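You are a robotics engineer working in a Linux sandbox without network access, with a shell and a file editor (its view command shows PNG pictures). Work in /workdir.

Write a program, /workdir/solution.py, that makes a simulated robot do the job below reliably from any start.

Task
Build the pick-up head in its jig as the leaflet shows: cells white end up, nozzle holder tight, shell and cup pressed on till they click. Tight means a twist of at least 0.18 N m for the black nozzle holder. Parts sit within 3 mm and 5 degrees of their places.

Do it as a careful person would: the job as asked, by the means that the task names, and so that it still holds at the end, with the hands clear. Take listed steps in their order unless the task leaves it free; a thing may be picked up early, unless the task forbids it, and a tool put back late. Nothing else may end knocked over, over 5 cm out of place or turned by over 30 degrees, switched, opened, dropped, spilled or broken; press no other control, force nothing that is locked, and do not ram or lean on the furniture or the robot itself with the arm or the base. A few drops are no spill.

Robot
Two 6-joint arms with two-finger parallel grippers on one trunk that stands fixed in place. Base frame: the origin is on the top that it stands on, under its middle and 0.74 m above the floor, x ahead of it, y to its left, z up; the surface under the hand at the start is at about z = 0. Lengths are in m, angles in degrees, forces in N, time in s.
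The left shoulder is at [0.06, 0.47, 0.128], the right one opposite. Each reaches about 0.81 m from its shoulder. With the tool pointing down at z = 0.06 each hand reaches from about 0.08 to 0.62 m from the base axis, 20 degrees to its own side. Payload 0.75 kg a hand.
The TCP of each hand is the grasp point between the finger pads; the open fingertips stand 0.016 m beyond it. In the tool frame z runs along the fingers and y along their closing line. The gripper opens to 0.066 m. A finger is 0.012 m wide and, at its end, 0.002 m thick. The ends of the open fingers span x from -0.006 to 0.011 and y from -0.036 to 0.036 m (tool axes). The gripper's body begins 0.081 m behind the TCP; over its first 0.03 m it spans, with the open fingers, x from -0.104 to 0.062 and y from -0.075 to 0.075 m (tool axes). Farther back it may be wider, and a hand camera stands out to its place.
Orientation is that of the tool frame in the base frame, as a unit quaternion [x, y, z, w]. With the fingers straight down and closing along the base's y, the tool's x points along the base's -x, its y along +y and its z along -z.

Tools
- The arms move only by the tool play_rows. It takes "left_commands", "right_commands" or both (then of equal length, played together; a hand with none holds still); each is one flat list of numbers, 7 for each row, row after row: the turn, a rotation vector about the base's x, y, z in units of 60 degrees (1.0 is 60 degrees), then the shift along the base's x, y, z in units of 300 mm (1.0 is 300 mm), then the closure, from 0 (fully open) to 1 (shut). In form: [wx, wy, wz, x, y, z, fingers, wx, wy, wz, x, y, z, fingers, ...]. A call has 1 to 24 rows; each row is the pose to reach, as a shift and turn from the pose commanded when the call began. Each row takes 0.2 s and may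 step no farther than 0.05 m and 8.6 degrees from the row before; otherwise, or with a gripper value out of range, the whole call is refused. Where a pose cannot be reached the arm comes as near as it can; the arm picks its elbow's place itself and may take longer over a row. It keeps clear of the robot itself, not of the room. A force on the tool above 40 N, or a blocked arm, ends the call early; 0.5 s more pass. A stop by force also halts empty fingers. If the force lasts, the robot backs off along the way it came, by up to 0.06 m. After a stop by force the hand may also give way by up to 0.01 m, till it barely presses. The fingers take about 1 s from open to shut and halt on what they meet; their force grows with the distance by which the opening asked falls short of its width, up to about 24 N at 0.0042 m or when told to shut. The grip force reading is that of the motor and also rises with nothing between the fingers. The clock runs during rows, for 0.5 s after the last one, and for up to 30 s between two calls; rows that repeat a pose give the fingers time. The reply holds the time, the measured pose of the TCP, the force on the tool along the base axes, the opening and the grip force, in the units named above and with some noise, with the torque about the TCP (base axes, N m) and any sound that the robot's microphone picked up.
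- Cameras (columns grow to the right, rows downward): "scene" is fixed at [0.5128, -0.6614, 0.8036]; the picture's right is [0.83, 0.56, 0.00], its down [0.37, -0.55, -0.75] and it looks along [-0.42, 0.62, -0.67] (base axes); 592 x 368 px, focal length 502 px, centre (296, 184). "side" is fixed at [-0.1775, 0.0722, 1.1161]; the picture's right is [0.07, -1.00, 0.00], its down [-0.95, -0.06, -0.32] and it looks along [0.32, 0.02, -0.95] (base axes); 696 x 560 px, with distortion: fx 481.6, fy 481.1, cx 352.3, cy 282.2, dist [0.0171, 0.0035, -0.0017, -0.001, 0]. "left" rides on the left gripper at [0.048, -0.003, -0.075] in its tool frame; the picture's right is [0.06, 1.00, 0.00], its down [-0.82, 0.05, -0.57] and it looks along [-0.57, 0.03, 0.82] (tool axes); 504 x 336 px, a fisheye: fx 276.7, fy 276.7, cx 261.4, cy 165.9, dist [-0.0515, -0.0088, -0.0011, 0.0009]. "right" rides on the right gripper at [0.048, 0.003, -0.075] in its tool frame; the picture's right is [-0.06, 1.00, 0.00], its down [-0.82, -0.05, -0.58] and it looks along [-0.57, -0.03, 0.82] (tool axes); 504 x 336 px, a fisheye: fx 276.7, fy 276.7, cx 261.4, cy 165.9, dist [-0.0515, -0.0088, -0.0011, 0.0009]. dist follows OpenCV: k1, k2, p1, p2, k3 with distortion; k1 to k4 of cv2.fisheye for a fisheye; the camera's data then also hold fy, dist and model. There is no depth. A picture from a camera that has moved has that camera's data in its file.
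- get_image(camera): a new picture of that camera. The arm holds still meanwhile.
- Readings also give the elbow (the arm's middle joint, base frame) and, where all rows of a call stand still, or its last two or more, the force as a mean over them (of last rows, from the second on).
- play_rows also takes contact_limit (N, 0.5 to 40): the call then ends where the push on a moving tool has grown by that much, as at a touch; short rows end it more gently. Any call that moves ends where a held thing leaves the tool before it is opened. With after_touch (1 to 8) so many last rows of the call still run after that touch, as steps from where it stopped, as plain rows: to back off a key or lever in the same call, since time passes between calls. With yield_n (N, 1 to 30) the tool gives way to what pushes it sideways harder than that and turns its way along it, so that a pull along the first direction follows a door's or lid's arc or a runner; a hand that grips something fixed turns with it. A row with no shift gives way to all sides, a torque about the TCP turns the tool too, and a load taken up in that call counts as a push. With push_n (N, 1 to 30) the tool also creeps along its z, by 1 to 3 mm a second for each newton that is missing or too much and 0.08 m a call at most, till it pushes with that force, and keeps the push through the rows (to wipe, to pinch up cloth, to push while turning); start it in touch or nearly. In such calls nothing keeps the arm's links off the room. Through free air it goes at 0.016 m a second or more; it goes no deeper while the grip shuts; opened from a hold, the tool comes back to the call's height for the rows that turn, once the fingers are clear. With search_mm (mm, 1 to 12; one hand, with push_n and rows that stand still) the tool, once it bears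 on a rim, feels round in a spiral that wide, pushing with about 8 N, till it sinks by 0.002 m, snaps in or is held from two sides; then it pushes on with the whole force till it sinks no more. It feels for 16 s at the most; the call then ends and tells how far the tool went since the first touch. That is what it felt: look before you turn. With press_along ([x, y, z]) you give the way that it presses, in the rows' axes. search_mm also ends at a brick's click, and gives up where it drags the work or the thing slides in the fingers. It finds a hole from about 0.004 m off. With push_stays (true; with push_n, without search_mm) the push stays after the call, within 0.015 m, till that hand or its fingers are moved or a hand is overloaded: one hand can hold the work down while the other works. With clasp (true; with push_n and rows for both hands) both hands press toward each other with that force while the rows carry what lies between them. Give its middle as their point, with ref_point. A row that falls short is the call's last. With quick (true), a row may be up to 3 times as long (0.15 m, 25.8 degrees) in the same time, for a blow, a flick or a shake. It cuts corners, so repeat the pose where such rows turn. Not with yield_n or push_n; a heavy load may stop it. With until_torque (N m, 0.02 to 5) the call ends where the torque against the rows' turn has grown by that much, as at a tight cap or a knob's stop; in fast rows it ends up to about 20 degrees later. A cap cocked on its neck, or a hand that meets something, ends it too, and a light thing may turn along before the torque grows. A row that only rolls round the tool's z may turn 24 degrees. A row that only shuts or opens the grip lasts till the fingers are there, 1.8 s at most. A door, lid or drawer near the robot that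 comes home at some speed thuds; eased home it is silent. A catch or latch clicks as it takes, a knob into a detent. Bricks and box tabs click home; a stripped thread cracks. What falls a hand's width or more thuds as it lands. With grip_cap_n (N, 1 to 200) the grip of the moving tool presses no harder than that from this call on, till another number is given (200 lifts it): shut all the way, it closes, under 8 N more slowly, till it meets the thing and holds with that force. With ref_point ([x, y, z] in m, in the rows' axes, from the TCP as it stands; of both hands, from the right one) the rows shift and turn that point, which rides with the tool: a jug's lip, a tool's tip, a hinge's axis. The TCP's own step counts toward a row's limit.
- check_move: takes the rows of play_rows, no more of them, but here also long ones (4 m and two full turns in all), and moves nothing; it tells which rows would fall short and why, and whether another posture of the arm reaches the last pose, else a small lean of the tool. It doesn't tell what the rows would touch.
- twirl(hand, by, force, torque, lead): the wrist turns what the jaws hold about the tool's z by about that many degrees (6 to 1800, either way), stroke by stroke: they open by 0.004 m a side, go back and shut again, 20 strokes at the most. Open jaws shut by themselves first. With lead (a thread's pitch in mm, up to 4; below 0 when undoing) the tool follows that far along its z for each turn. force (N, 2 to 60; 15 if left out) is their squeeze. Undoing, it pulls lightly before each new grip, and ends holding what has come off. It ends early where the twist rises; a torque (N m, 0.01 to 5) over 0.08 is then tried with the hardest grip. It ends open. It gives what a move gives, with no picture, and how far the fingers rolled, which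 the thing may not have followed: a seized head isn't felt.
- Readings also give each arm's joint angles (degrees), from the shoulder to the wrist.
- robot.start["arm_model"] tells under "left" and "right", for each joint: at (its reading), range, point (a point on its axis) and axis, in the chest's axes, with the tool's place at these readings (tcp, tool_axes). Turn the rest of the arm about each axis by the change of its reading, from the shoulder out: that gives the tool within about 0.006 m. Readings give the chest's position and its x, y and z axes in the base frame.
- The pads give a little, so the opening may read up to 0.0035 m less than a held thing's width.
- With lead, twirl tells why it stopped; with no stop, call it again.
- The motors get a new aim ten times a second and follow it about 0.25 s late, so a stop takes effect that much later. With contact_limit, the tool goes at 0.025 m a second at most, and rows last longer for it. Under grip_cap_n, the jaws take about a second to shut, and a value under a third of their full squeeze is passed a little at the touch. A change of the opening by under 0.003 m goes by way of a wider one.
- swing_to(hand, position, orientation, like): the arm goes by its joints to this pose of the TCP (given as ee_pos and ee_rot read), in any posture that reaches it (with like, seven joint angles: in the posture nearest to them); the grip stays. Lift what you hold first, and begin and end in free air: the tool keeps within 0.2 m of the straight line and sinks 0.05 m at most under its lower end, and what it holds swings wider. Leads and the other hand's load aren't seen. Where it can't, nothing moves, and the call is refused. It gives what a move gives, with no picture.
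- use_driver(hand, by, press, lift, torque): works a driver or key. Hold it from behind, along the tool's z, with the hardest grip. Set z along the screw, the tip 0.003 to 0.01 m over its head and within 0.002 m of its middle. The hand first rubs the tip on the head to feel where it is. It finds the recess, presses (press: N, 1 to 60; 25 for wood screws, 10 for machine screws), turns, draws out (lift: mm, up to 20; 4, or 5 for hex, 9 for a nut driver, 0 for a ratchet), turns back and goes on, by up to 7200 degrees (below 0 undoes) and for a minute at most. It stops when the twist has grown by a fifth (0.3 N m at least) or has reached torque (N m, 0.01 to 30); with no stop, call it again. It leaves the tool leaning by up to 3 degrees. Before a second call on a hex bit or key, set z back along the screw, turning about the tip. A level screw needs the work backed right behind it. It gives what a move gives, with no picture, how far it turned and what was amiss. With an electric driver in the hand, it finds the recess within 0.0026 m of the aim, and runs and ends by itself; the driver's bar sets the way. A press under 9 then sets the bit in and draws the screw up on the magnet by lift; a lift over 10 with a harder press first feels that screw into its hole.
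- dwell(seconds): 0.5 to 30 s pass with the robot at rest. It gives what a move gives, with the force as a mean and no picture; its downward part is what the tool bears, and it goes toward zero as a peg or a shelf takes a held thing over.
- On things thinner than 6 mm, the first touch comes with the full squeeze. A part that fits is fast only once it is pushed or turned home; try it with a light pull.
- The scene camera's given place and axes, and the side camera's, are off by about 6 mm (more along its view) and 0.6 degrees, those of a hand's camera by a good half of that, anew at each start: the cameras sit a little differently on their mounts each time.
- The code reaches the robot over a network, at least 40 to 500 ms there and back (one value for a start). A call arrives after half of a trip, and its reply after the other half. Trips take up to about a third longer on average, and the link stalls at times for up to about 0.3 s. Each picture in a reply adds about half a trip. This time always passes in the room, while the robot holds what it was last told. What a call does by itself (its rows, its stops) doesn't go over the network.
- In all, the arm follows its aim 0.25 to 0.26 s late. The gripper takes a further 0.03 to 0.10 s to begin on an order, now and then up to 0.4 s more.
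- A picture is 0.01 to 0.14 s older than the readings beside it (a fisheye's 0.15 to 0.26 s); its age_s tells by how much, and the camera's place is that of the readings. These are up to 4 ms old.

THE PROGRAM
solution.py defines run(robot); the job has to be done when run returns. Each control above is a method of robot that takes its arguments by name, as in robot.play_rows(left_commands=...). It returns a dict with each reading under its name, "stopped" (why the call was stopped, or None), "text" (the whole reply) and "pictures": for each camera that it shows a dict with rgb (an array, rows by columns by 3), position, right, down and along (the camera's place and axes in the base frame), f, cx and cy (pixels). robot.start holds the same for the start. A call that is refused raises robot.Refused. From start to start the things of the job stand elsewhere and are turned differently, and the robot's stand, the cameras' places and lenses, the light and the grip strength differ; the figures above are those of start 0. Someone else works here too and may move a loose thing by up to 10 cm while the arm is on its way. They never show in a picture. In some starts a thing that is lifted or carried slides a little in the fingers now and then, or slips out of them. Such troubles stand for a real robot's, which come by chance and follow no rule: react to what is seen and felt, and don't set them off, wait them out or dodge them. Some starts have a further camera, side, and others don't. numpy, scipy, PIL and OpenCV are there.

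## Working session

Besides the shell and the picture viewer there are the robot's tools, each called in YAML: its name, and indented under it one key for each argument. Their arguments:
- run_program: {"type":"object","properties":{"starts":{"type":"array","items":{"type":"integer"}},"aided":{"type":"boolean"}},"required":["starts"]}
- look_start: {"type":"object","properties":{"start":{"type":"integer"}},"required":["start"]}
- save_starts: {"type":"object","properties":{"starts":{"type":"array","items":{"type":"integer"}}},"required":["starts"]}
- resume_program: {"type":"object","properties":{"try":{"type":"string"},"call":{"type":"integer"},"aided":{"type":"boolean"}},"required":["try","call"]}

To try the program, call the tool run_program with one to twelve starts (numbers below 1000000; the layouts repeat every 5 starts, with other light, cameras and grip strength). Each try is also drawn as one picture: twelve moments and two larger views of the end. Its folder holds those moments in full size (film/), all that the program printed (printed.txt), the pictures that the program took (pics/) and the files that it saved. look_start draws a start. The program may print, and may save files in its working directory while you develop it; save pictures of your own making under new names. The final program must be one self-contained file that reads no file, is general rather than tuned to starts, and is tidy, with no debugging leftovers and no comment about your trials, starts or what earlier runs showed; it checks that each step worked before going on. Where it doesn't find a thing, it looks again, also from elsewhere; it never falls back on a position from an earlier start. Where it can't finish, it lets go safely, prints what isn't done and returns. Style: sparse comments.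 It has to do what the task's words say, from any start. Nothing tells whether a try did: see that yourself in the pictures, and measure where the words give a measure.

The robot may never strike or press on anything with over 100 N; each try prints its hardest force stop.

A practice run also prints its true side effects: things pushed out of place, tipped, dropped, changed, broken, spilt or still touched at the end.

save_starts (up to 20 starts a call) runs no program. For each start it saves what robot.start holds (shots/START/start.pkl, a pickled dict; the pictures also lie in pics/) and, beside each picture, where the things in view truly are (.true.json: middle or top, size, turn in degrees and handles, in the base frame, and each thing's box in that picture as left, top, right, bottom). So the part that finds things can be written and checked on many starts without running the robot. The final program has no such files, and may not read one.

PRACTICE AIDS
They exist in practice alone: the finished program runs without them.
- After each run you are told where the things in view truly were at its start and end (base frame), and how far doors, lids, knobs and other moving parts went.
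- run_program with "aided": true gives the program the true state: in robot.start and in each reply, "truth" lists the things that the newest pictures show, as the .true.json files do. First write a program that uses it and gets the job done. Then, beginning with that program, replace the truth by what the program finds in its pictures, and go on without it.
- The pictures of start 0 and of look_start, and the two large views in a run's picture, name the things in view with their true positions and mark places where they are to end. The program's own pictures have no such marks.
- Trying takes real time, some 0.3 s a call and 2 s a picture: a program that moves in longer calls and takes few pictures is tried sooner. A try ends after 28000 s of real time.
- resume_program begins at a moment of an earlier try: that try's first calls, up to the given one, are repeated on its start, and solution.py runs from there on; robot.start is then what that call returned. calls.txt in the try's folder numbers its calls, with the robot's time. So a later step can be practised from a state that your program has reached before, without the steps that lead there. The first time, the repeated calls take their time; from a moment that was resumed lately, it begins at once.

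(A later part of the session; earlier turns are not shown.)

```bash
cd /workdir; ls /tmp/bash_jobs.1000/837ef0fe044c; cat /tmp/bash_jobs.1000/837ef0fe044c/rc 2>/dev/null; wc -l tmp/mc_?.txt; cat tmp/mc_?.txt | grep "FAIL\|HIT\|TROUBLE\|Error" | cut -c1-300
```

```text
pid
stderr
stdout
waiter
  22 tmp/mc_a.txt
  22 tmp/mc_b.txt
  44 total
100 side 1 jig [0.04 0.14] FAIL the cell could not be fitted cel:l1.5/20 TROUBLE(the cell is out of reach) TROUBLE(the cell is out of reach) TROUBLE(the cell is out of reach) TROUBLE(the cell is out of reach) TROUBLE(the cell is out of reach) TROUBLE(the cell is out of reach) TROUBLE(the cell is out
105 side -1 jig [-0.09 -0.09] FAIL the nozzle holder could not be fitted cel:r0.0/0 cel:r0.8/0 pum:r1.4/0 she:r0.7/12 fil:r0.9/0 rin:l2.5/0 insinf SET0.3 rin:r0.1/0 hol:l6.1/44 TROUBLE(the left arm finds no way) TROUBLE(the left arm finds no way) TROUBLE(the left arm finds no way) TROUBLE(the left a
117 side -1 jig [-0.09 -0.09] FAIL the cup could not be fitted cel:r0.0/0 cel:r1.1/6 pum:r1.4/0 she:r1.0/0 fil:r0.9/0 rin:l2.5/0 insinf SET0.3 rin:r0.1/0 hol:r5.8/20 strokes2.5 cup:r1.4/20 TROUBLE(the right arm finds no way) cup:r1.6/20 TROUBLE(the right arm finds no way) cup:r2.0/12 TROUBLE(the rig
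148 side 1 jig [0.04 0.14] FAIL the cell could not be fitted cel:l0.7/12 TROUBLE(the cell is out of reach) TROUBLE(the cell is out of reach) TROUBLE(the cell is out of reach) TROUBLE(the cell is out of reach) TROUBLE(the cell is out of reach) TROUBLE(the cell is out of reach) TROUBLE(the cell is out
149 side -1 jig [ 0.01 -0.19] FAIL the shell could not be fitted cel:r0.0/0 cel:r0.6/12 pum:r1.1/0 TROUBLE(the shell is out of reach) TROUBLE(the shell is out of reach) TROUBLE(the shell is out of reach) TROUBLE(the shell is out of reach) TROUBLE(the shell is out of reach) TROUBLE(the shell is out o
153 side -1 jig [-0.09 -0.09] ok cel:r0.0/0 cel:r1.3/12 pum:r1.4/0 she:r0.7/12 fil:r0.9/0 rin:l2.5/0 insinf SET0.3 rin:r0.1/0 hol:l6.7/44 TROUBLE(the left arm finds no way) SET0.9 hol:r0.2/0 strokes2.5 cup:r4.9/36 TROUBLE(the right arm finds no way) cup:r4.9/36 TROUBLE(the right arm finds no way) cu
159 side -1 jig [-0.04 -0.14] ok cel:r0.0/0 cel:r0.9/0 pum:r1.1/0 she:r0.1/0 fil:r0.8/0 rin:l2.8/0 insinf SET0.4 rin:r0.0/0 hol:r1.2/20 TROUBLE(the right arm finds no way) hol:r2.0/20 TROUBLE(the right arm finds no way) hol:r2.8/28 TROUBLE(the right arm finds no way) hol:l2.8/28 cup:r2.5/28  
161 side -1 jig [ 0.01 -0.19] ok cel:r0.0/0 cel:r0.7/12 pum:r1.1/0 she:r0.6/6 fil:r0.8/0 rin:r0.0/0 hol:r0.7/6 cup:r3.5/36 TROUBLE(the right arm finds no way) cup:l4.1/36  
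165 side -1 jig [-0.09 -0.09] ok cel:r0.0/0 cel:r0.8/0 pum:r1.4/0 she:r2.0/12 fil:r1.1/0 rin:l2.5/0 insinf SET0.3 rin:r0.1/0 hol:r4.0/36 TROUBLE(the right arm finds no way) hol:r4.2/36 TROUBLE(the right arm finds no way) hol:r4.3/36 strokes2.5 cup:r3.2/36 TROUBLE(the right arm finds no way) cup:r4.1
```

```bash
cd /workdir; ls src; wc -l src/*.py; cat src/g_job.py
```

```text
a_geom.py
b_shapes.py
c_view.py
d_arm.py
e_map.py
f_room.py
g_job.py
h_job.py
z_dev.py
   85 src/a_geom.py
  111 src/b_shapes.py
  170 src/c_view.py
  289 src/d_arm.py
  307 src/e_map.py
  123 src/f_room.py
  187 src/g_job.py
  612 src/h_job.py
   63 src/z_dev.py
 1947 total


STATIONS = [(0.22, 0.24, 180), (0.1, 0.27, -90), (0.12, 0.22, -90), (0.13, 0.15, -90), (0.14, 0.06, -90)]
WAYPOINTS = [(-0.01, 0.2), (0.17, 0.15), (0.17, -0.06)]


class Bench:
    """Knows where the things are, and gets the hands from place to place among them."""

    def __init__(self, robot):
        self.room, heard = Room(), []
        self.arms = [Arm(robot, "left", heard), Arm(robot, "right", heard)]
        self.jig, self.plate, self.rack, self.rest = map(Body, ("jig", "end plate", "rack", "rest"))
        self.jig.seated = self.plate.seated = True
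        self.parts = [Body(kind) for kind in ("cell", "cell", "pump", "shell", "filter", "seal ring", "nozzle holder", "cup")]
        cell, other_cell, pump, self.shell, self.filter, self.ring, self.holder, self.cup = self.parts
        self.map = Map(self.arms, [self.jig, self.plate, self.rack, self.rest] + self.parts)
        racked = [(b, frame([0.045 * i - 0.0675, 0, 0.004])) for i, b in enumerate((self.filter, pump, cell, other_cell))]
        self.groups = [[(self.jig, np.eye(4)), (self.plate, frame(UP * 0.008))], [(self.rack, np.eye(4))] + racked,
                       [(self.ring, frame(UP * 0.012)), (self.rest, np.eye(4))]]
        self.groups += [[(b, np.eye(4))] for b in (self.shell, self.holder, self.cup)]

    def look(self, arm):
        """Updates the map by a new picture, and seeks in it what someone has moved."""
        view = self.map.observe(arm.picture())
        for group in self.groups[1:]:
            body = group[0][0]
            if not body.taken and view.match.get(body) is not None and view.match[body] < 0.3:
                self.enter(view, [(b, offset) for b, offset in group if not b.taken], SURE)
        return view

    def sees(self, arm, body):
        return (self.look(arm).match.get(body) or 0) >= SEEN

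    def others(self, part):
        return [b for b in self.map.known if b is not part and b.holder is None]

    def headroom(self, arm, pose):
        """How far a pose has to be raised to pass over everything that stands on the bench."""
        X, r = hand_balls(pose, arm.opening)
        if arm.load:
            ends = apply(pose @ arm.load.place, [0 * UP, arm.load.height * UP])
            X, r = np.vstack([X, ends]), np.r_[r, 0.005, 0.005]
        tops = [b.middle[2] + b.height / 2 + 0.02 - 1.5 * (np.linalg.norm((X - b.middle)[:, :2], axis=1) - r - 0.05).clip(0)
                for b in self.others(None)]
        return max(0, (np.max(tops + [0.085 + 0 * r], 0) + r - X[:, 2]).max())

    def overhead(self, arm, q):
        pose = arm.true_pose(q)
        lifts = np.linspace(self.headroom(arm, pose), 0, 6)
        return next((p for p in (eased(arm, raised(pose, h), q) for h in lifts) if p is not None), q)

    def route(self, arm, end):
        """Joint readings for the way across the bench, round the mast where it is in the way."""
        own, near, far = (eased(arm, pointing_down([x, y * arm.side, 0.14], -arm.side * 70 * DEG)) for x, y in WAYPOINTS)
        routes = []
        for stops in ([], [near], [far], [near, far], [far, near], [own], [own, near], [near, own], [own, near, far], [far, near, own]):
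            keys = [arm.q] + [np.r_[q[:5], arm.q[5]] for q in stops[:1]] + [np.r_[q[:5], end[5]] for q in stops] + [end]
            path = [self.overhead(arm, q) for q in [arm.q] + [q for a, b in zip(keys, keys[1:]) for q in arm.line(a, b, 0.03)]]
            crowding = [self.room.crowding(arm, q, arm.opening) for q in path]
            worst = max(max(crowding) - max(crowding[0], crowding[-1]), 0.3)
            routes.append((worst + 0.01 * len(path), worst, path))
            if worst == 0.3:
                break
        _, worst, path = min(routes, key=lambda r: r[0])
        say('  route', len(routes), [round(r[1], 2) for r in routes], len(path))
        if worst > 4:
            raise Trouble(f"the {arm.name} arm finds no way")
        return path

    def travel(self, arm, goal, stay_up=False):
        """Up, across and down to a pose."""
        self.map.refresh()
        end = eased(arm, goal)
        if end is None:
            raise Trouble(f"the {arm.name} arm cannot reach {goal[:3, 3].round(3)}")
        across = self.route(arm, end)
        down = [] if stay_up else arm.line(across[-1], end, 0.012)
        arm.follow(arm.line(arm.q, across[0], 0.015) + across[1:] + down, 0.25)
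        self.map.refresh()

    def station(self, arm, x, y, facing, z=0.24):
        self.travel(arm, pointing_down([x, y * arm.side, z], facing * arm.side * DEG))

    def park(self, arm):
        self.station(arm, 0.28, 0.38, -30, 0.28)

    def parked(self, arm):
        return np.linalg.norm(arm.pose[:3, 3] - [0.28, 0.38 * arm.side, 0.28]) < 0.06

    def engage(self, arm):
        """Gets the other arm out of this one's way."""
        for other in self.arms:
            if other is not arm and not self.parked(other):
                self.park(other)

    def may_be(self, body, spots):
        """Where a thing may be: not behind the leaflet, nor at its twin's place, nor the shell on the jig's bright plate."""
        rivals = [b for b in self.others(body) if b.kind == body.kind or (body, b) == (self.shell, self.jig)]
        return np.all([self.room.behind(spots) < 0.01] + [b.distance(spots) > 0.02 for b in rivals], 0)

    def enter(self, view, group, needed, stances=(np.eye(4),), least=0.45):
        """Puts a group into the map if the view shows it, with at least this share of its edges matching."""
        body, offset = group[0]
        score, pose = self.map.discover(view, group, stances, lambda spots: self.may_be(body, spots))
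        if score < least:
            return False
        before = [part.place for part, _ in group]
        body.fallen = body.taken or bool(body.bad_holds) or pose[2, 2] < 0.5
        rows = self.map.hand_rows(view.arm, view.q, pose[:3, 3]) * np.array([1, 1, 0, 0, 0, 1])[:, None]
        self.map.put(body, pose @ offset, spread(6, 3, 8, 5) if body.fallen else spread(6, 0.1, 0.1, 4), rows)
        for part, place in group[1:]:
            self.map.put_on(part, body, inv(offset) @ place, spread(0.4, 0.1, 0.03 if part is self.plate else 0.4, 0.7))
        for part, _ in group:
            view.match[part] = part is self.rest or self.map.track(view, part)
        say('  enter', body.kind, score, view.match[body], body.middle / MM, body.pose[:3, 2])
        if (view.match[body] or 0) >= needed:
            body.score = score
            return True
        for (part, _), place in zip(group, before):
            self.map.put(part, place, spread(2, 0.1, 0.1, 2))
        return False

    def enter_missing(self, view):
        for group in self.groups:
            if group[0][0].place is None:
                self.enter(view, group, SEEN)

    def survey(self):
        for arm in self.arms:
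            away = arm.pose[:3, 3] - arm.shoulder
            x, y, _ = arm.shoulder + away * min(1, 0.4 / np.hypot(*away[:2]))
            arm.glide(frame([min(x, 0.32), y, max(arm.pose[2, 3], 0.28)], arm.pose[:3, :3]))
            self.park(arm)
        seen = []
        for arm in self.arms:
            views = []
            for station in STATIONS:
                self.station(arm, *station)
                views.append(arm.picture())
            self.park(arm)
            arm.find_cast(views)
            arm.calibrate(views)
            for view in views:
                self.enter_missing(self.map.observe(view))
            seen += views
        for view in seen:
            self.map.refresh(view)
        self.room.find_leaflet(seen, self.map.known)
        for body in self.map.known:
            if not self.may_be(body, body.pose[:3, 3]):
                self.map.forget(body)
        for view in seen:
            self.enter_missing(view)
            # A picture on the leaflet can pass for the cup, but not as well as the cup itself.
            if self.cup.place is not None and self.cup.score < 0.85:
                self.enter(view, [(self.cup, np.eye(4))], SURE, least=self.cup.score + 0.1)

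    def spot(self, view, part, needed):
        """Seeks a part all over a view, where it was laid out and on the bare table."""
        for group in self.groups:
            left = [(b, offset) for b, offset in group if b is part or not b.taken]
            if part in dict(left) and len(left) > 1 and self.enter(view, left, needed) and (view.match[part] or 0) >= SEEN:
                return True
        self.map.forget(part)
        stances = part.stances()[:3 if part.taken else 2 if part.bad_holds or needed < SURE else 1]
        return part is not self.plate and self.enter(view, [(part, np.eye(4))], needed, stances)

    def scan(self):
        """Views from where the hands are, and then from all over the bench."""
        for arm in sorted(self.arms, key=self.parked):
            if not self.parked(arm):
                yield self.look(arm)
            self.engage(arm)
            for station in STATIONS[::-1] + [(SHOULDER_X + 0.12 * self.room.side, 0.2, -90)]:
                self.station(arm, *station)
                yield self.look(arm)

    def seek(self, part):
        """Looks round till a view shows a part for sure, or else makes do with a fair likeness."""
        views = []
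        for view in self.scan():
            views.append(view)
            if self.spot(view, part, SURE):
                return
        if not any(self.spot(view, part, SEEN) for view in views):
            raise Trouble(f"the {part.kind} is nowhere to be seen")
```

```bash
cd /workdir; cat src/h_job.py | sed -n 1,330p
```

```text
# Width between the pads, opening to come with, TCP height on the part and its axis ahead of the TCP, how far off that it may be
# held, height of the hold when it lies, lift to clear, and the opening and the height at which the fingertips can push it down.
Grip = namedtuple("Grip", "width opening height ahead play waist lift straddle top")
GRIPS = {"cell": Grip(0.014, 0.03, 0.043, 0.0025, 0.004, 0.036, 0.032, 0.002, 0.0492),
         "pump": Grip(0.0155, 0.031, 0.046, 0.002, 0.003, 0.035, 0.032, 0.008, 0.046),
         "shell": Grip(0.046, 0.064, 0.046, 0.0025, 0.012, 0.04, 0.045, 0.032, 0.0561),
         "filter": Grip(0.014, 0.03, 0.029, 0.004, 0.002, 0.017, 0.025, 0.002, 0.024),
         "seal ring": Grip(0.0045, 0.066, 0.0019, 0.005, 0, 0.0025, 0.025, 0.027, 0.005),
         "nozzle holder": Grip(0.032, 0.054, 0.024, 0.0, 0.004, 0.015, 0.05, 0.022, 0.022),
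         "cup": Grip(0.0147, 0.034, 0.019, 0.004, 0.002, 0.008, 0.025, 0.011, 0.018)}
# The body that takes a part, the part's place in it, how far it goes in from the mouth, and how far the hand goes with it.
Seat = namedtuple("Seat", "base place depth lead_in")
RING_WALL = 0.0152
THREAD = 0.0055
TIGHT = 0.235
RELAY = dict.fromkeys(GRIPS, 7.0) | {"seal ring": 2.5}
PECKS = np.array([[0, 0], [0, 0], [0, 0], [0.8, 0], [-0.8, 0], [0, 0.8], [0, -0.8], [0, 0],
                  [1.1, 1.1], [-1.1, -1.1], [1.1, -1.1], [-1.1, 1.1], [2, 0], [-2, 0], [0, 2], [0, -2]]) * MM


def seat_in(base, x, y, z, depth, lead_in):
    return Seat(base, frame(np.array([x, y, z]) * MM), depth * MM, lead_in * MM)


def differ(pose, other):
    """Whether a part lies so differently that its hold has to be planned anew."""
    return np.linalg.norm((pose - other)[:3, 3]) > 0.012 or pose[:3, 2] @ other[:3, 2] < np.cos(7 * DEG)


def holds_on(part):
    """Poses of the hand in a part's own axes, each with its cost."""
    grip, ring = GRIPS[part.kind], part.kind == "seal ring"
    if part.pose[2, 2] < 0.7 and not ring:
        for lean in np.radians([-55, 50, -48, -65, -90, -130]):
            depth = min(TIP, (grip.width / 2 - 0.002 - 0.005 * abs(np.cos(lean))) / abs(np.sin(lean)))
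            yield 0.0, frame(UP * grip.waist, rot([0, lean, 0]) @ DOWN) @ frame([-0.0047, 0, depth - TIP])
        return
    ways = [(lean, 0) for lean in (6, 12, 20, 28, 36)] + [(lean, grip.play) for lean in (28, 36, 44)]
    for lean, aside in [(0, 0)] + [(s * lean * DEG, s * aside) for lean, aside in ways for s in (1, -1)]:
        # The ring would squash, so the fingertips pinch it by its wall, which they hold well only when nearly upright.
        point = np.array([grip.ahead, 0, 0]) + ring * np.array([0, RING_WALL, TIP + 0.003 * abs(np.tan(lean))])
        cost = (lean / ((4.5 if ring else 22) * DEG)) ** 2 + 0.3 * (lean != 0) + 0.5 * (aside != 0)
        yield cost, frame([aside, 0, grip.height], rot([0, lean, 0]) @ DOWN) @ frame(-point)


class Job(Bench):
    def __init__(self, robot):
        super().__init__(robot)
        plate, shell = self.plate, self.shell
        seats = [seat_in(plate, 9.6, 9.5, 6, 13.2, 8), seat_in(plate, 9.6, -9.5, 6, 13.2, 8), seat_in(plate, -9.4, 0, 6.2, 13, 7),
                 seat_in(plate, 0, 0, 12.2, 7, 6), seat_in(shell, 0, 0, 56, 14, 8), seat_in(shell, 0, 0, 56.1, 14, 3),
                 seat_in(shell, 0, 0, 61, 9, 5), seat_in(self.holder, 0, 0, 44.2, 6.8, 6)]
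        self.seats, self.to_do = dict(zip(self.parts, seats)), list(self.parts)
        self.seats[plate] = seat_in(self.jig, 0, 0, 8, 0, 0)

    def home(self, part):
        return self.seats[part].base.pose @ self.seats[part].place

    def entry(self, part):
        """A part's pose in its seat when the hand lets it go."""
        return raised(self.home(part), self.seats[part].depth - self.seats[part].lead_in)

    def awkwardness(self, arm, pose, lift, opening, part, haste=0.05):
        """The cost of having the hand at a pose and lift above it; infinite where the arm cannot."""
        low = arm.joints_for(pose)
        high = None if low is None else arm.joints_for(raised(pose, lift), low)
        if high is None or any(elbow_out(arm, q) > 0 or leave(arm, q, opening) < arm.caution for q in (low, high)):
            return np.inf
        near = [b for b in self.others(part) if part is not self.ring or b not in (self.rest, self.shell, self.filter)]
        strain = (low[5] / (130 * DEG)) ** 4 + (low[3] / (60 * DEG)) ** 2 + max(0, (52 * DEG - high[2]) / (9 * DEG)) ** 2
        strain += max(0, (35 * DEG - low[4]) / (4 * DEG)) ** 2
        crowding = max(self.room.crowding(arm, low, opening, near), self.room.crowding(arm, high, opening))
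        return 3 * crowding + 0.3 * strain + 4 * pose[2, 1] ** 2 + haste * abs(low[5] - arm.q[5])

    def best_turn(self, arm, part, held, goal):
        """The cost and the best turn about the vertical for a part, held so, at a goal, where no cell should hide its foot."""
        grip, above, plans = GRIPS[part.kind], raised(goal, 0.018), []
        foot = apply(above, [rot(UP * a)[:, 0] * grip.width / 2 for a in ALL_ROUND[::9]])
        cells = [b for b in self.others(part) if b.kind == "cell" and b.seated and part in self.parts[:3]]
        for turn in part.turns():
            hand = spin(turn) @ inv(held)
            cost = self.awkwardness(arm, goal @ hand, grip.lift, grip.width + 0.008, part) + 5 * (part is self.shell and turn != 0)
            plans.append((cost + 2 * hidden((above @ hand @ arm.mount)[:3, 3], foot, cells).mean(), turn))
        return min(plans)

    def plan_grasp(self, arm, part):
        """The cost of taking a part to its seat, or to the other arm, and the hand's pose for it in the part's own axes."""
        grip, best = GRIPS[part.kind], (np.inf, None)
        for cost, hold in holds_on(part):
            onward = None
            for turn in part.turns() if cost < best[0] else []:
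                T = spin(turn) @ hold
                total = cost + self.awkwardness(arm, part.pose @ T, grip.lift, grip.opening, part)
                total += sum(3 * (np.linalg.norm(gap(part.pose @ T, miss) / spread(20, 20, 25, 25)) < 1) for miss in part.bad_holds)
                if part is self.ring:
                    # A ring that leans on something is free at its low side, one that has tipped on its rest at its high side.
                    rise = part.pose[2, :2] @ unit(T[:2, 3])
                    total += 6 * (np.hypot(*part.pose[2, :2]) + (rise if part.middle[2] < 0.011 else -rise))
                if total < best[0]:
                    if onward is None or part.kind not in ROUND:
                        onward = min(self.best_turn(arm, part, inv(T), self.entry(part))[0], RELAY[part.kind])
                    best = min(best, (total + onward, T), key=lambda c: c[0])
        return best

    def take_hold(self, arm, part):
        """Enters a part as held: the pads have centred it and set it parallel to themselves."""
        held = inv(arm.pose) @ part.pose
        pivot = apply(held, UP * np.clip(apply(inv(held), [0.004, 0, 0.008])[2], 0, part.height))
        if part.kind in ROUND:
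            axis = held[:3, 2]
            turn = np.cross(axis, unit(axis * [1, 0, 1]))
        else:
            face = held[:3, abs(held[1, :2]).argmax()]
            turn = np.cross(face * np.sign(face[1]), [0, 1, 0])
        aside = RING_WALL * (part is self.ring) - pivot[1]
        self.map.put(part, frame([0, aside, 0]) @ swung(held, pivot, turn), np.zeros(6), holder=arm)
        self.map.loosen(part, 0.6 if part is self.ring else 1.0, 0.25)
        arm.load, part.taken, part.fallen = part, True, False
        for group in self.groups:
            for body in [b for b, _ in group if not b.taken] if part in dict(group) else []:
                self.map.loosen(body, 1.5, 0.1)

    def holds(self, arm, part):
        return abs(arm.opening - GRIPS[part.kind].width) < 0.0027

    def check_load(self, arm):
        """Looks at what the hand holds, which may have slid or gone."""
        part = arm.load
        if not self.holds(arm, part):
            raise Trouble(f"the {part.kind} is not between the fingers")
        self.map.loosen(part, 0.15, 0.03)
        self.look(arm)

    def fetch(self, part):
        """Takes a part up with the arm that suits it best, and gives that arm."""
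        grip = GRIPS[part.kind]
        for _ in range(6):
            if part.place is None:
                self.seek(part)
            if part is self.shell:
                self.square_up(part)
            cost, hold, arm = min((self.plan_grasp(arm, part) + (arm,) for arm in self.arms), key=lambda p: p[0])
            if cost == np.inf:
                raise Trouble(f"the {part.kind} is out of reach")
            say('pick', part.kind, arm.name, round(cost, 2), 'lean', np.arccos(-hold[2, 2]) / DEG, 'yaw', heading(part.pose @ hold) / DEG + 180)
            self.engage(arm)
            arm.closure = 1 - grip.opening / FULL_OPENING
            planned = part.pose
            try:
                self.travel(arm, raised(part.pose @ hold, grip.lift + 0.01), stay_up=True)
            except Trouble:
                part.bad_holds.append(planned @ hold)
                raise
            view = self.look(arm)
            if (view.match.get(part) or 0) < SEEN:
                self.map.forget(part)
                self.spot(view, part, SURE)
                continue
            if differ(part.pose, planned):
                continue
            self.travel(arm, raised(part.pose @ hold, grip.lift))
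            seen = self.sees(arm, part)
            if seen and differ(part.pose, planned):
                continue
            if seen and self.awkwardness(arm, part.pose @ hold, grip.lift, grip.opening, part) > 1.5 * cost + 2:
                part.bad_holds.append(planned @ hold)
                continue
            if seen and self.come_down(arm, part, hold) and self.close_on(arm, part, part.pose @ hold):
                self.take_hold(arm, part)
                say(' held', arm.opening, arm.reply[arm.name + '_grip_force'], part.place[:3, 3] / MM, part.place[:2, 2] / DEG)
                arm.glide(raised(arm.pose, grip.lift), 0.004)
                self.check_load(arm)
                return arm
            say(' MISSED', gap(arm.pose, part.pose @ hold) / U6, arm.opening, arm.force)
            part.bad_holds.append(planned @ hold)
            self.map.forget(part)
            self.let_go(arm)
            self.back_off(arm, grip.lift + 0.025)
        raise Trouble(f"the {part.kind} could not be picked up")

    def come_down(self, arm, part, hold):
        """Brings the open fingers to their hold on a part. False if it is lost from sight."""
        if part is self.ring:
            self.widen_gap(arm, hold)
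        arm.sink(raised(part.pose @ hold, 0.01), 1.5 * MM)
        if not self.sees(arm, part):
            return False
        arm.sink(raised(part.pose @ hold, 0.0045), 0.8 * MM)
        arm.sink(part.pose @ hold, 0.8 * MM)
        return True

    def close_on(self, arm, part, goal):
        """Shuts the fingers on a part. False if something has stopped them too high, or if they miss it."""
        lying = part.pose[2, 2] < 0.7
        if lying and arm.force[2] < 5:
            arm.shove(np.r_[0, 0, -0.003, 0, 0, 0])
            arm.relax()
        if gap(arm.pose, goal)[2] > (0.0013 if part is self.ring else 0.002 if lying else 0.004):
            return False
        arm.grip(0)
        return self.holds(arm, part)

    def widen_gap(self, arm, hold):
        """Pushes the ring against the pin of its rest, so that a finger fits in at the other side."""
        ring = self.ring
        if ring.pose[2, 3] > 0.009 and ring.pose[2, 2] > 0.99:
            arm.sink(ring.pose @ hold @ frame([0, 0.0045, 0.0024]), 2 * MM)
            arm.grip(0.043)
            ring.place = frame(-0.007 * arm.pose[:3, 1]) @ ring.place
            self.map.loosen(ring, 2, 0.1)
            arm.glide(raised(arm.pose, 0.035), 0.008)
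            self.look(arm)
        arm.closure = 1 - 0.0102 / FULL_OPENING
        arm.glide(raised(ring.pose @ hold, 0.022), 0.008)
        self.look(arm)

    def square_up(self, part):
        """Counts a square part's turn from the side that is nearest to its seat's."""
        turn = heading(inv(self.home(part)) @ part.pose)
        part.place = part.pose = part.pose @ spin(wrap(turn, np.pi / 2) - turn)

    def carry(self, arm, part, goal):
        """Brings a held part to a little above a goal, looking at both on the way down."""
        height = self.headroom(arm, goal() @ inv(part.place))
        self.travel(arm, raised(goal() @ inv(part.place), 0.01), stay_up=True)
        self.check_load(arm)
        for level in np.linspace(height, 0.022, int(height / 0.04) + 2)[1:]:
            arm.glide(raised(goal() @ inv(part.place), level), 0.008)
            self.check_load(arm)

    def lower(self, arm, part, goal, depth):
        """Lowers a held part on a goal and that far beyond, or till it meets something. Gives how far beyond it got."""
        arm.sink(raised(goal() @ inv(part.place), 0.012), 1.5 * MM)
        self.check_load(arm)
        arm.sink(raised(goal() @ inv(part.place), 0.004), 0.9 * MM)
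        free = arm.force[2]
        for _ in range(30):
            miss = gap(arm.pose @ part.place, goal())[:3]
            say('  step', miss / MM, arm.force, tail(arm.reply))
            if miss[2] < -depth or arm.force[2] > free + 3:
                break
            arm.shove(np.r_[-0.5 * miss[:2] * (miss[2] > -0.002), -0.0013, 0, 0, 0])
        return -miss[2]

    def set_down(self, arm):
        """Puts what a hand holds on a free spot of the table: upright, or else lying so that a hand can lean sideways to it."""
        part, plans = arm.load, []
        spots = [np.array([x, y, 0]) for x in (0.15, 0.12, 0.09, 0.03, -0.02) for y in np.arange(-0.27, 0.28, 0.03)]
        spots.sort(key=lambda spot: np.linalg.norm(spot - [0.14, 0, 0]))
        for spot in spots:
            room = min(b.distance(spot + UP * 0.005) for b in self.others(part)) - part.radius
            if len(plans) < 24 and room > 0.022 and np.linalg.norm(spot) > 0.08:
                ways = [(0, heading(self.home(part)), np.eye(4))]
                ways += [(7, yaw, stance) for yaw in (0, np.pi) for stance in part.stances()[1:2]]
                for toll, yaw, stance in ways:
                    goal = standing(*spot[:2], yaw) @ stance
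                    cost, turn = self.best_turn(arm, part, part.place, goal)
                    plans.append((cost + toll + 0.05 / room + 0.07 * len(plans), goal @ spin(turn)))
        cost, goal = min(plans, key=lambda p: p[0], default=(np.inf, None))
        if cost == np.inf:
            raise Trouble(f"there is no room to set the {part.kind} down")
        say('set down', part.kind, cost, goal[:3, 3] / MM, goal[2, 2])
        self.carry(arm, part, lambda: goal)
        self.lower(arm, part, lambda: goal, 0.005)
        level = np.array([1, 1, 0, 0, 0, 1])
        pose = nudged(goal, gap(arm.pose @ part.place, goal) * level)
        self.let_go(arm)
        part.bad_holds.append(arm.pose)
        self.map.put(part, pose, spread(2, 0.1, 0.1, 2), self.map.hand_rows(arm, arm.q, pose[:3, 3]) * level[:, None])
        self.back_off(arm, GRIPS[part.kind].lift)

    def insert(self, arm, part, turn):
        """Feels a held part into the mouth of its seat; where it meets the rim, lifts it and tries again."""
        seat = self.seats[part]

        def mouth(aside=(0, 0)):
            return frame([*aside, seat.depth]) @ self.home(part) @ spin(turn)

        self.carry(arm, part, mouth)
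        if part is self.holder:
            # A hard grip would lever the shell off its catches as the thread takes.
            arm.grip(0, 8)
        arm.listen()
        for aside in PECKS:
            depth = self.lower(arm, part, lambda: mouth(aside), seat.lead_in)
            if part is self.shell and abs(depth) < 0.004 and not arm.clicked:
                arm.feel(0.003, 12)
                depth = -gap(arm.pose @ part.place, mouth())[2]
            if depth > min(0.5 * seat.lead_in, 0.004) or arm.clicked or part in (self.ring, self.holder, self.cup):
                return
            self.map.loosen(part, 0.7, 0.1)
            arm.glide(raised(mouth() @ inv(part.place), max(0.018, 0.012 - depth)), 0.008)
        raise Trouble(f"the {part.kind} does not go in")

    def press(self, arm, point, force):
        """Presses down, harder step by step, till something clicks or the force is reached."""
        for _ in range(int(force / 2)):
            if arm.clicked or arm.force[2] > force:
                break
            arm.lean_on(point, 3)
            say('  press', gap(arm.pose, frame(point))[:3] / MM, arm.force, tail(arm.reply))

    def let_go(self, arm):
        arm.relax()
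        arm.grip(arm.opening + min(0.008, arm.opening))
        arm.load = None

    def back_off(self, arm, lift):
        arm.glide(raised(arm.pose, lift), 0.006)
        arm.grip(FULL_OPENING)

    def enter_seated(self, part, pose, sigma):
        """Enters a part as being in its seat, turned as in this pose."""
        seat, turn = self.seats[part], heading(inv(self.home(part)) @ pose)
        turn -= 0 if part.kind in ROUND else wrap(turn, np.pi / 2)
        self.map.put_on(part, seat.base, seat.place @ spin(turn), sigma)
        part.seated, part.fallen, part.missed = True, False, 0

    def deliver(self, part):
        """Takes a part to its seat and lets it go there, or sets it down for a better hold."""
        arm = self.fetch(part)
        cost, turn = self.best_turn(arm, part, part.place, self.entry(part))
        say('insert', part.kind, round(cost, 2))
        if cost > RELAY[part.kind] * (1 + part.relays):
            part.relays += 1
            return self.set_down(arm)
        self.insert(arm, part, turn)
        if part in (self.shell, self.cup):
```

```bash
cd /workdir; cat src/h_job.py | sed -n 330,620p
```

```text
        if part in (self.shell, self.cup):
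            self.press(arm, (arm.pose @ part.place)[:3, 3], 15)
        part.clicked, pose = arm.clicked, arm.pose @ part.place
        self.let_go(arm)
        self.enter_seated(part, pose, spread(0.4, 3, 0.7, 0.5))
        self.back_off(arm, GRIPS[part.kind].lift)

    def vantage(self, part, tried):
        """Brings a hand to where its camera looks at a part's place aslant, between the open fingers, from a new side."""
        spots = apply(self.home(part), np.outer(np.linspace(0.4, 1, 5), UP * part.height))
        front = [b for b in self.others(part) if b is not self.seats[part].base]
        poses = [pointing_down(spots[-1] + UP * 0.045, yaw) @ frame([0.05, 0, 0]) for yaw in ALL_ROUND[::3]]
        plans = [(self.awkwardness(arm, pose, 0.01, FULL_OPENING, None, 0.5) + 3 * hidden((pose @ arm.mount)[:3, 3], spots, front).mean()
                  + sum(4 * max(0, 1 - abs(wrap(heading(pose) - yaw))) for yaw in tried) + 4 * self.parked(arm), arm, pose)
                 for arm in self.arms for pose in poses]
        _, arm, pose = min(plans, key=lambda p: p[0])
        tried.append(heading(pose))
        self.engage(arm)
        arm.closure = 0.0
        self.travel(arm, pose)
        return arm

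    def inspect(self, part):
        """Looks how a part sits. Gives the nudge from its place, or None if it is not at its seat."""
        seat, tried = self.seats[part], []
        home = seat.place @ spin(heading(inv(self.home(part)) @ part.pose))
        guesses = [(raised(home, h), spread(0.3, 1.0, 0.5, 0.5)) for h in np.arange(0, seat.depth + 0.002, 0.003)]
        askew = [(nudged(home, np.r_[0, 0, seat.depth, rot(UP * a)[:, 0] * 15 * DEG]), spread(2.5, 3, 6, 2)) for a in ALL_ROUND[::9]]
        if part is self.plate:
            guesses = askew = [(home @ spin(turn), spread(0.4, 0.1, 0.03, 0.7)) for turn in part.turns()]
        if part is self.cup:
            guesses = [(home, spread(0.3, 0.3, 4, 0.5)), (raised(home, seat.depth), spread(0.5, 0.7, 5, 0.5))][:2 - part.clicked]
        if part is self.ring:
            guesses += [(nudged(home, np.r_[0, 0, 0.0095, rot(UP * a)[:, 0] * tilt * DEG]), spread(1, 0.7, 4, 0.5))
                        for a in ALL_ROUND[::9] for tilt in (17, 31)]
            guesses += [(raised(home, seat.depth), spread(2.5, 0.5, 3, 0.5))]
        while len(tried) < 3:
            self.map.put_on(part, seat.base, home, spread(0.4, 3, 0.7, 0.5))
            arm = self.vantage(part, tried)
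            self.map.forget(part)
            view = self.look(arm)
            found = self.map.choose(view, part, seat.base, guesses) or len(tried) == 3 and self.map.choose(view, part, seat.base, askew)
            cv2.imwrite(f'i{len(LOG):03d}.jpg', overlay(view, self.map.known))
            say(' result', found and gap(part.pose, seat.base.pose @ home) / U6, truth(part.kind.split()[-1]))
            if found:
                return gap(part.pose, seat.base.pose @ home)
        part.seated = part.clicked = False
        return None

    def push_down(self, part, force):
        """Presses a part into its seat with both fingertips, one of them on its high side."""
        straddle, top = GRIPS[part.kind][-2:]
        placed = inv(self.home(part)) @ part.pose
        rim = apply(placed, [rot(UP * a)[:, 0] * (straddle / 2 + 0.002) + UP * top for a in ALL_ROUND])
        crest = rim[(rim[:, 2] - np.hypot(*rim[:, :2].T)).argmax()]
        high, side = max(crest[2] - top, 0), heading(self.home(part)) + np.arctan2(crest[1], crest[0])
        # Where the ring hangs on the neck's top, the backs of the fingers first ease it over the edge.
        overhang = np.hypot(*apply(placed, UP * top / 2)[:2]) + RING_WALL * (1 - placed[2, 2])
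        if part is self.ring and high > 0.01 and overhang > 0.0019:
            straddle, top, high = 0.0165, self.seats[part].depth, max(high + top - self.seats[part].depth, 0)
        plans = []
        for arm in self.arms:
            for turn in np.radians([90, -90, 70, -70, 110, -110, 45, -45, 135, -135]):
                pose = pointing_down(apply(self.home(part), UP * top), side + turn) @ frame([-0.004, 0, -TIP])
                cost = self.awkwardness(arm, pose, 0.04, straddle, part)
                plans.append((cost + 2 * np.cos(turn) ** 2 + 2 * self.parked(arm), arm, inv(self.home(part)) @ pose))
        cost, arm, hold = min(plans, key=lambda p: p[0])
        say('push', part.kind, cost, arm.name, side / DEG, 'overhang', overhang, high)
        self.engage(arm)
        arm.closure = 1 - straddle / FULL_OPENING
        arm.listen()
        self.travel(arm, raised(self.home(part) @ hold, high + 0.025))
        self.look(arm)
        arm.sink(raised(self.home(part) @ hold, high + 0.005), 0.7 * MM)
        free = arm.force[2]
        for _ in range(20):
            miss = gap(arm.pose, self.home(part) @ hold)[:3]
            say('  step', miss / MM, arm.force, tail(arm.reply))
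            if miss[2] < 0.0015 * (part is self.ring) or arm.force[2] > free + 5 or arm.clicked:
                break
            arm.shove(np.r_[-0.5 * miss[:2], -0.0015, 0, 0, 0])
        if part is not self.ring:
            self.press(arm, apply(self.home(part), UP * top), force)
        arm.relax()
        arm.grip(straddle + 0.0035)
        part.clicked = part.clicked or arm.clicked
        self.back_off(arm, 0.02 + part.height - top + high + 0.02 * (part is self.ring))

    def settle(self, part):
        """Sees to it that a part that was let go sits in its place. False if it is not there."""
        # The cup can click on askew, so it always gets one more push after its click.
        level = part is not self.cup
        for force in (15, 18, 24, 30, 30, None):
            off = self.inspect(part)
            if off is None:
                return False
            if np.hypot(*off[3:5]) > 11 * DEG and part is not self.ring and not part.clicked:
                part.seated, part.fallen = False, True
                return False
            fast = part.clicked and not self.arms[0].popped or part not in (self.shell, self.cup) or force is None
            if off[2] < 0.0025 + THREAD * (part is self.holder) and np.hypot(*off[3:5]) < 4 * DEG and fast and (level or force is None):
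                return True
            if force:
                self.push_down(part, force)
                level = level or fast
        raise Trouble(f"the {part.kind} does not go home")

    def plan_strokes(self):
        """The arm, the hand's first pose in the holder's axes and the length of the strokes that turn it."""
        holder, plans = self.holder, []
        holds = [pointing_down(UP * 0.0225, -yaw) for yaw in ALL_ROUND[::3]]
        for arm in self.arms:
            costs = np.tile([self.awkwardness(arm, holder.pose @ hold, 0.035, 0.046, holder, 0) for hold in holds], 2)
            for span in (4, 8, 12):
                plans += [(costs[k:k + span + 2].max() - 0.04 * span + 0.1 * self.parked(arm), arm, hold, span * 15 * DEG)
                          for k, hold in enumerate(holds)]
        cost, arm, hold, stroke = min(plans, key=lambda p: p[0])
        say('strokes', cost, arm.name, stroke / DEG)
        if cost == np.inf:
            raise Trouble("the nozzle holder is out of reach")
        return arm, hold, stroke

    def centre_on(self, arm, part, hold):
        """Brings the open fingers down round a part."""
        for height, tolerance in ((0.012, 1.5 * MM), (0, 0.7 * MM)):
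            if not self.sees(arm, part):
                raise Trouble(f"the {part.kind} is not where it was")
            arm.sink(raised(part.pose @ hold, height), tolerance)
        arm.relax()

    def screw_down(self):
        """Runs the holder down its thread in slow strokes and tightens it. False if the shell has come loose."""
        holder = self.holder
        arm, hold, stroke = self.plan_strokes()
        self.engage(arm)
        arm.closure = 1 - 0.046 / FULL_OPENING
        arm.listen()
        self.travel(arm, raised(holder.pose @ hold, 0.035))
        arm.roll(3 * DEG)
        idle = arm.twist(10)
        self.centre_on(arm, holder, hold)
        first, snug = arm.q[5], 0
        for _ in range(int(5 * 2 * np.pi / stroke) + 6):
            twist = self.tighten(arm, idle) if snug or self.stroke(arm, first - stroke, idle) else 0
            arm.grip(0.046)
            # Where the pads slip again and again, a smaller margin has to do.
            if twist > max(TIGHT - 0.012 * snug, 0.198):
                self.back_off(arm, 0.045)
                return not arm.popped
            snug = (snug + 1) * (twist > 0.15)
            arm.roll(arm.q[5] - first)
            self.map.loosen(holder, 0.1, 0.5)
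            self.look(arm)
            miss = gap(arm.pose, holder.pose @ hold)
            if np.hypot(*miss[:2]) > 1.3 * MM or abs(miss[2]) > 3 * MM:
                arm.glide(raised(holder.pose @ hold, 0.03), 0.008)
                self.centre_on(arm, holder, hold)
        raise Trouble("the nozzle holder does not come tight")

    def stroke(self, arm, end, idle):
        """Turns the holder with a light grip till the wrist is at this angle. True if it has met the ring."""
        arm.grip(0, 12)
        if abs(arm.opening - GRIPS[self.holder.kind].width) > 0.002:
            return False
        for turn in np.diff(np.linspace(end, arm.q[5], int((arm.q[5] - end) / (50 * DEG)) + 2)):
            free = arm.roll(turn, 2.7 * DEG, until_torque=0.09)
            say(' roll', arm.q[5] / DEG, gap(arm.pose, self.holder.pose)[:3] / MM, arm.force, arm.reply[arm.name + '_wrist_torque'][2], arm.opening, tail(arm.reply))
            if not free or arm.twist(3) - idle > 0.085:
                return True
        return False

    def tighten(self, arm, idle):
        """Turns on in small steps, pressing so that the shell stays on, till it is tight or the pads slip. Gives the twist reached."""
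        arm.grip(0)
        arm.lean_on(arm.pose[:3, 3], 9)
        twists, reached = [0], 0
        for step in range(20):
            if arm.force[2] < 5:
                arm.lean_on(arm.pose[:3, 3], 2)
            arm.roll(1.3 * DEG)
            twists.append(arm.twist(4) - idle)
            if twists[-1] > TIGHT:
                twists.append(arm.twist(4) - idle)
            reached = max(reached, np.mean(twists[-2:]))
            say('  tighten', arm.q[5] / DEG, '%.3f' % twists[-1], '%.3f' % reached, gap(arm.pose, self.holder.pose)[:3] / MM, arm.force, arm.heard)
            if reached > TIGHT or step > 3 and twists[-1] < max(reached - 0.06, 0.05):
                break
        if arm.popped:
            self.press(arm, arm.pose[:3, 3], 20)
        arm.relax()
        return reached

    def fasten(self):
        """Screws the holder on and sees that it is down on the ring."""
        checkpoint(self, 'screw')
        if not self.screw_down():
            self.push_down(self.holder, 30)
        off = self.inspect(self.holder)
        if off is None or off[2] > 0.003:
            raise Trouble("the nozzle holder is not down on the ring")

    def recover(self):
        """Gets the hands empty and clear after something went wrong."""
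        for arm in self.arms:
            arm.dwell()
            part = arm.load
            if part and not self.holds(arm, part):
                arm.load, pose = None, arm.pose @ part.place
                self.map.forget(part)
                if np.hypot(*gap(pose, self.home(part))[:2]) < 0.015:
                    self.enter_seated(part, pose, spread(0.4, 3, 0.7, 0.5))
            if arm.load:
                self.set_down(arm)
            elif not self.parked(arm):
                self.let_go(arm)
                self.back_off(arm, max(self.headroom(arm, arm.pose), 0.005))

    def mount(self, part):
        """Brings a part to its place and makes sure of it, whatever goes wrong on the way."""
        shaken = False
        for _ in range(10):
            try:
                if shaken:
                    self.recover()
                    shaken = False
                if not part.seated:
                    self.deliver(part)
                if part.seated and self.settle(part):
                    if part is self.holder:
                        self.fasten()
                    return self.enter_seated(part, part.pose, spread(0.15, 0.2, 0.1, 0.3))
            except Trouble as trouble:
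                print(f"Fitting the {part.kind}: {trouble}.")
                say('TROUBLE', trouble, 'call', len(LOG))
                shaken = True
        raise Trouble(f"the {part.kind} could not be fitted")

    def build(self):
        if self.plate.place is None or self.inspect(self.plate) is None:
            self.seek(self.plate)
            if self.inspect(self.plate) is None:
                raise Trouble("the end plate is not in the jig")
        self.plate.seated = True
        for arm in self.arms:
            # The bench ends at a wall to the left of the leaflet.
            if arm.side == self.room.side:
                arm.elbow_room = max(JIG_TO_WALL - abs(arm.shoulder[1] - self.jig.pose[1, 3]) - 0.035, 0.1)
        covers = {self.shell: self.parts[:3], self.holder: [self.filter, self.ring]}
        while self.to_do:
            checkpoint(self, str(8 - len(self.to_do)))
            for earlier in covers.get(self.to_do[0], []):
                if earlier.missed > 1:
                    self.mount(earlier)
            self.mount(self.to_do[0])
            self.to_do.pop(0)

    def withdraw(self):
        """Leaves the hands empty and clear, whatever state the job is in."""
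        with suppress(Trouble):
            if self.to_do:
                self.recover()
        for arm in self.arms:
            with suppress(Trouble):
                if arm.load:
                    for _ in range(100):
                        if arm.force[2] < 6:
                            arm.shove(np.r_[0, 0, -0.003, 0, 0, 0])
                    self.let_go(arm)
                    self.back_off(arm, 0.05)
                if not self.parked(arm):
                    self.park(arm)


def run(robot):
    job = Job(robot)
    try:
        job.survey()
        job.build()
        print("The pick-up head is built.")
    except Trouble as trouble:
        print(f"Gave up: {trouble}. Not fitted: {', '.join(part.kind for part in job.to_do)}.")
    finally:
        job.withdraw()
```

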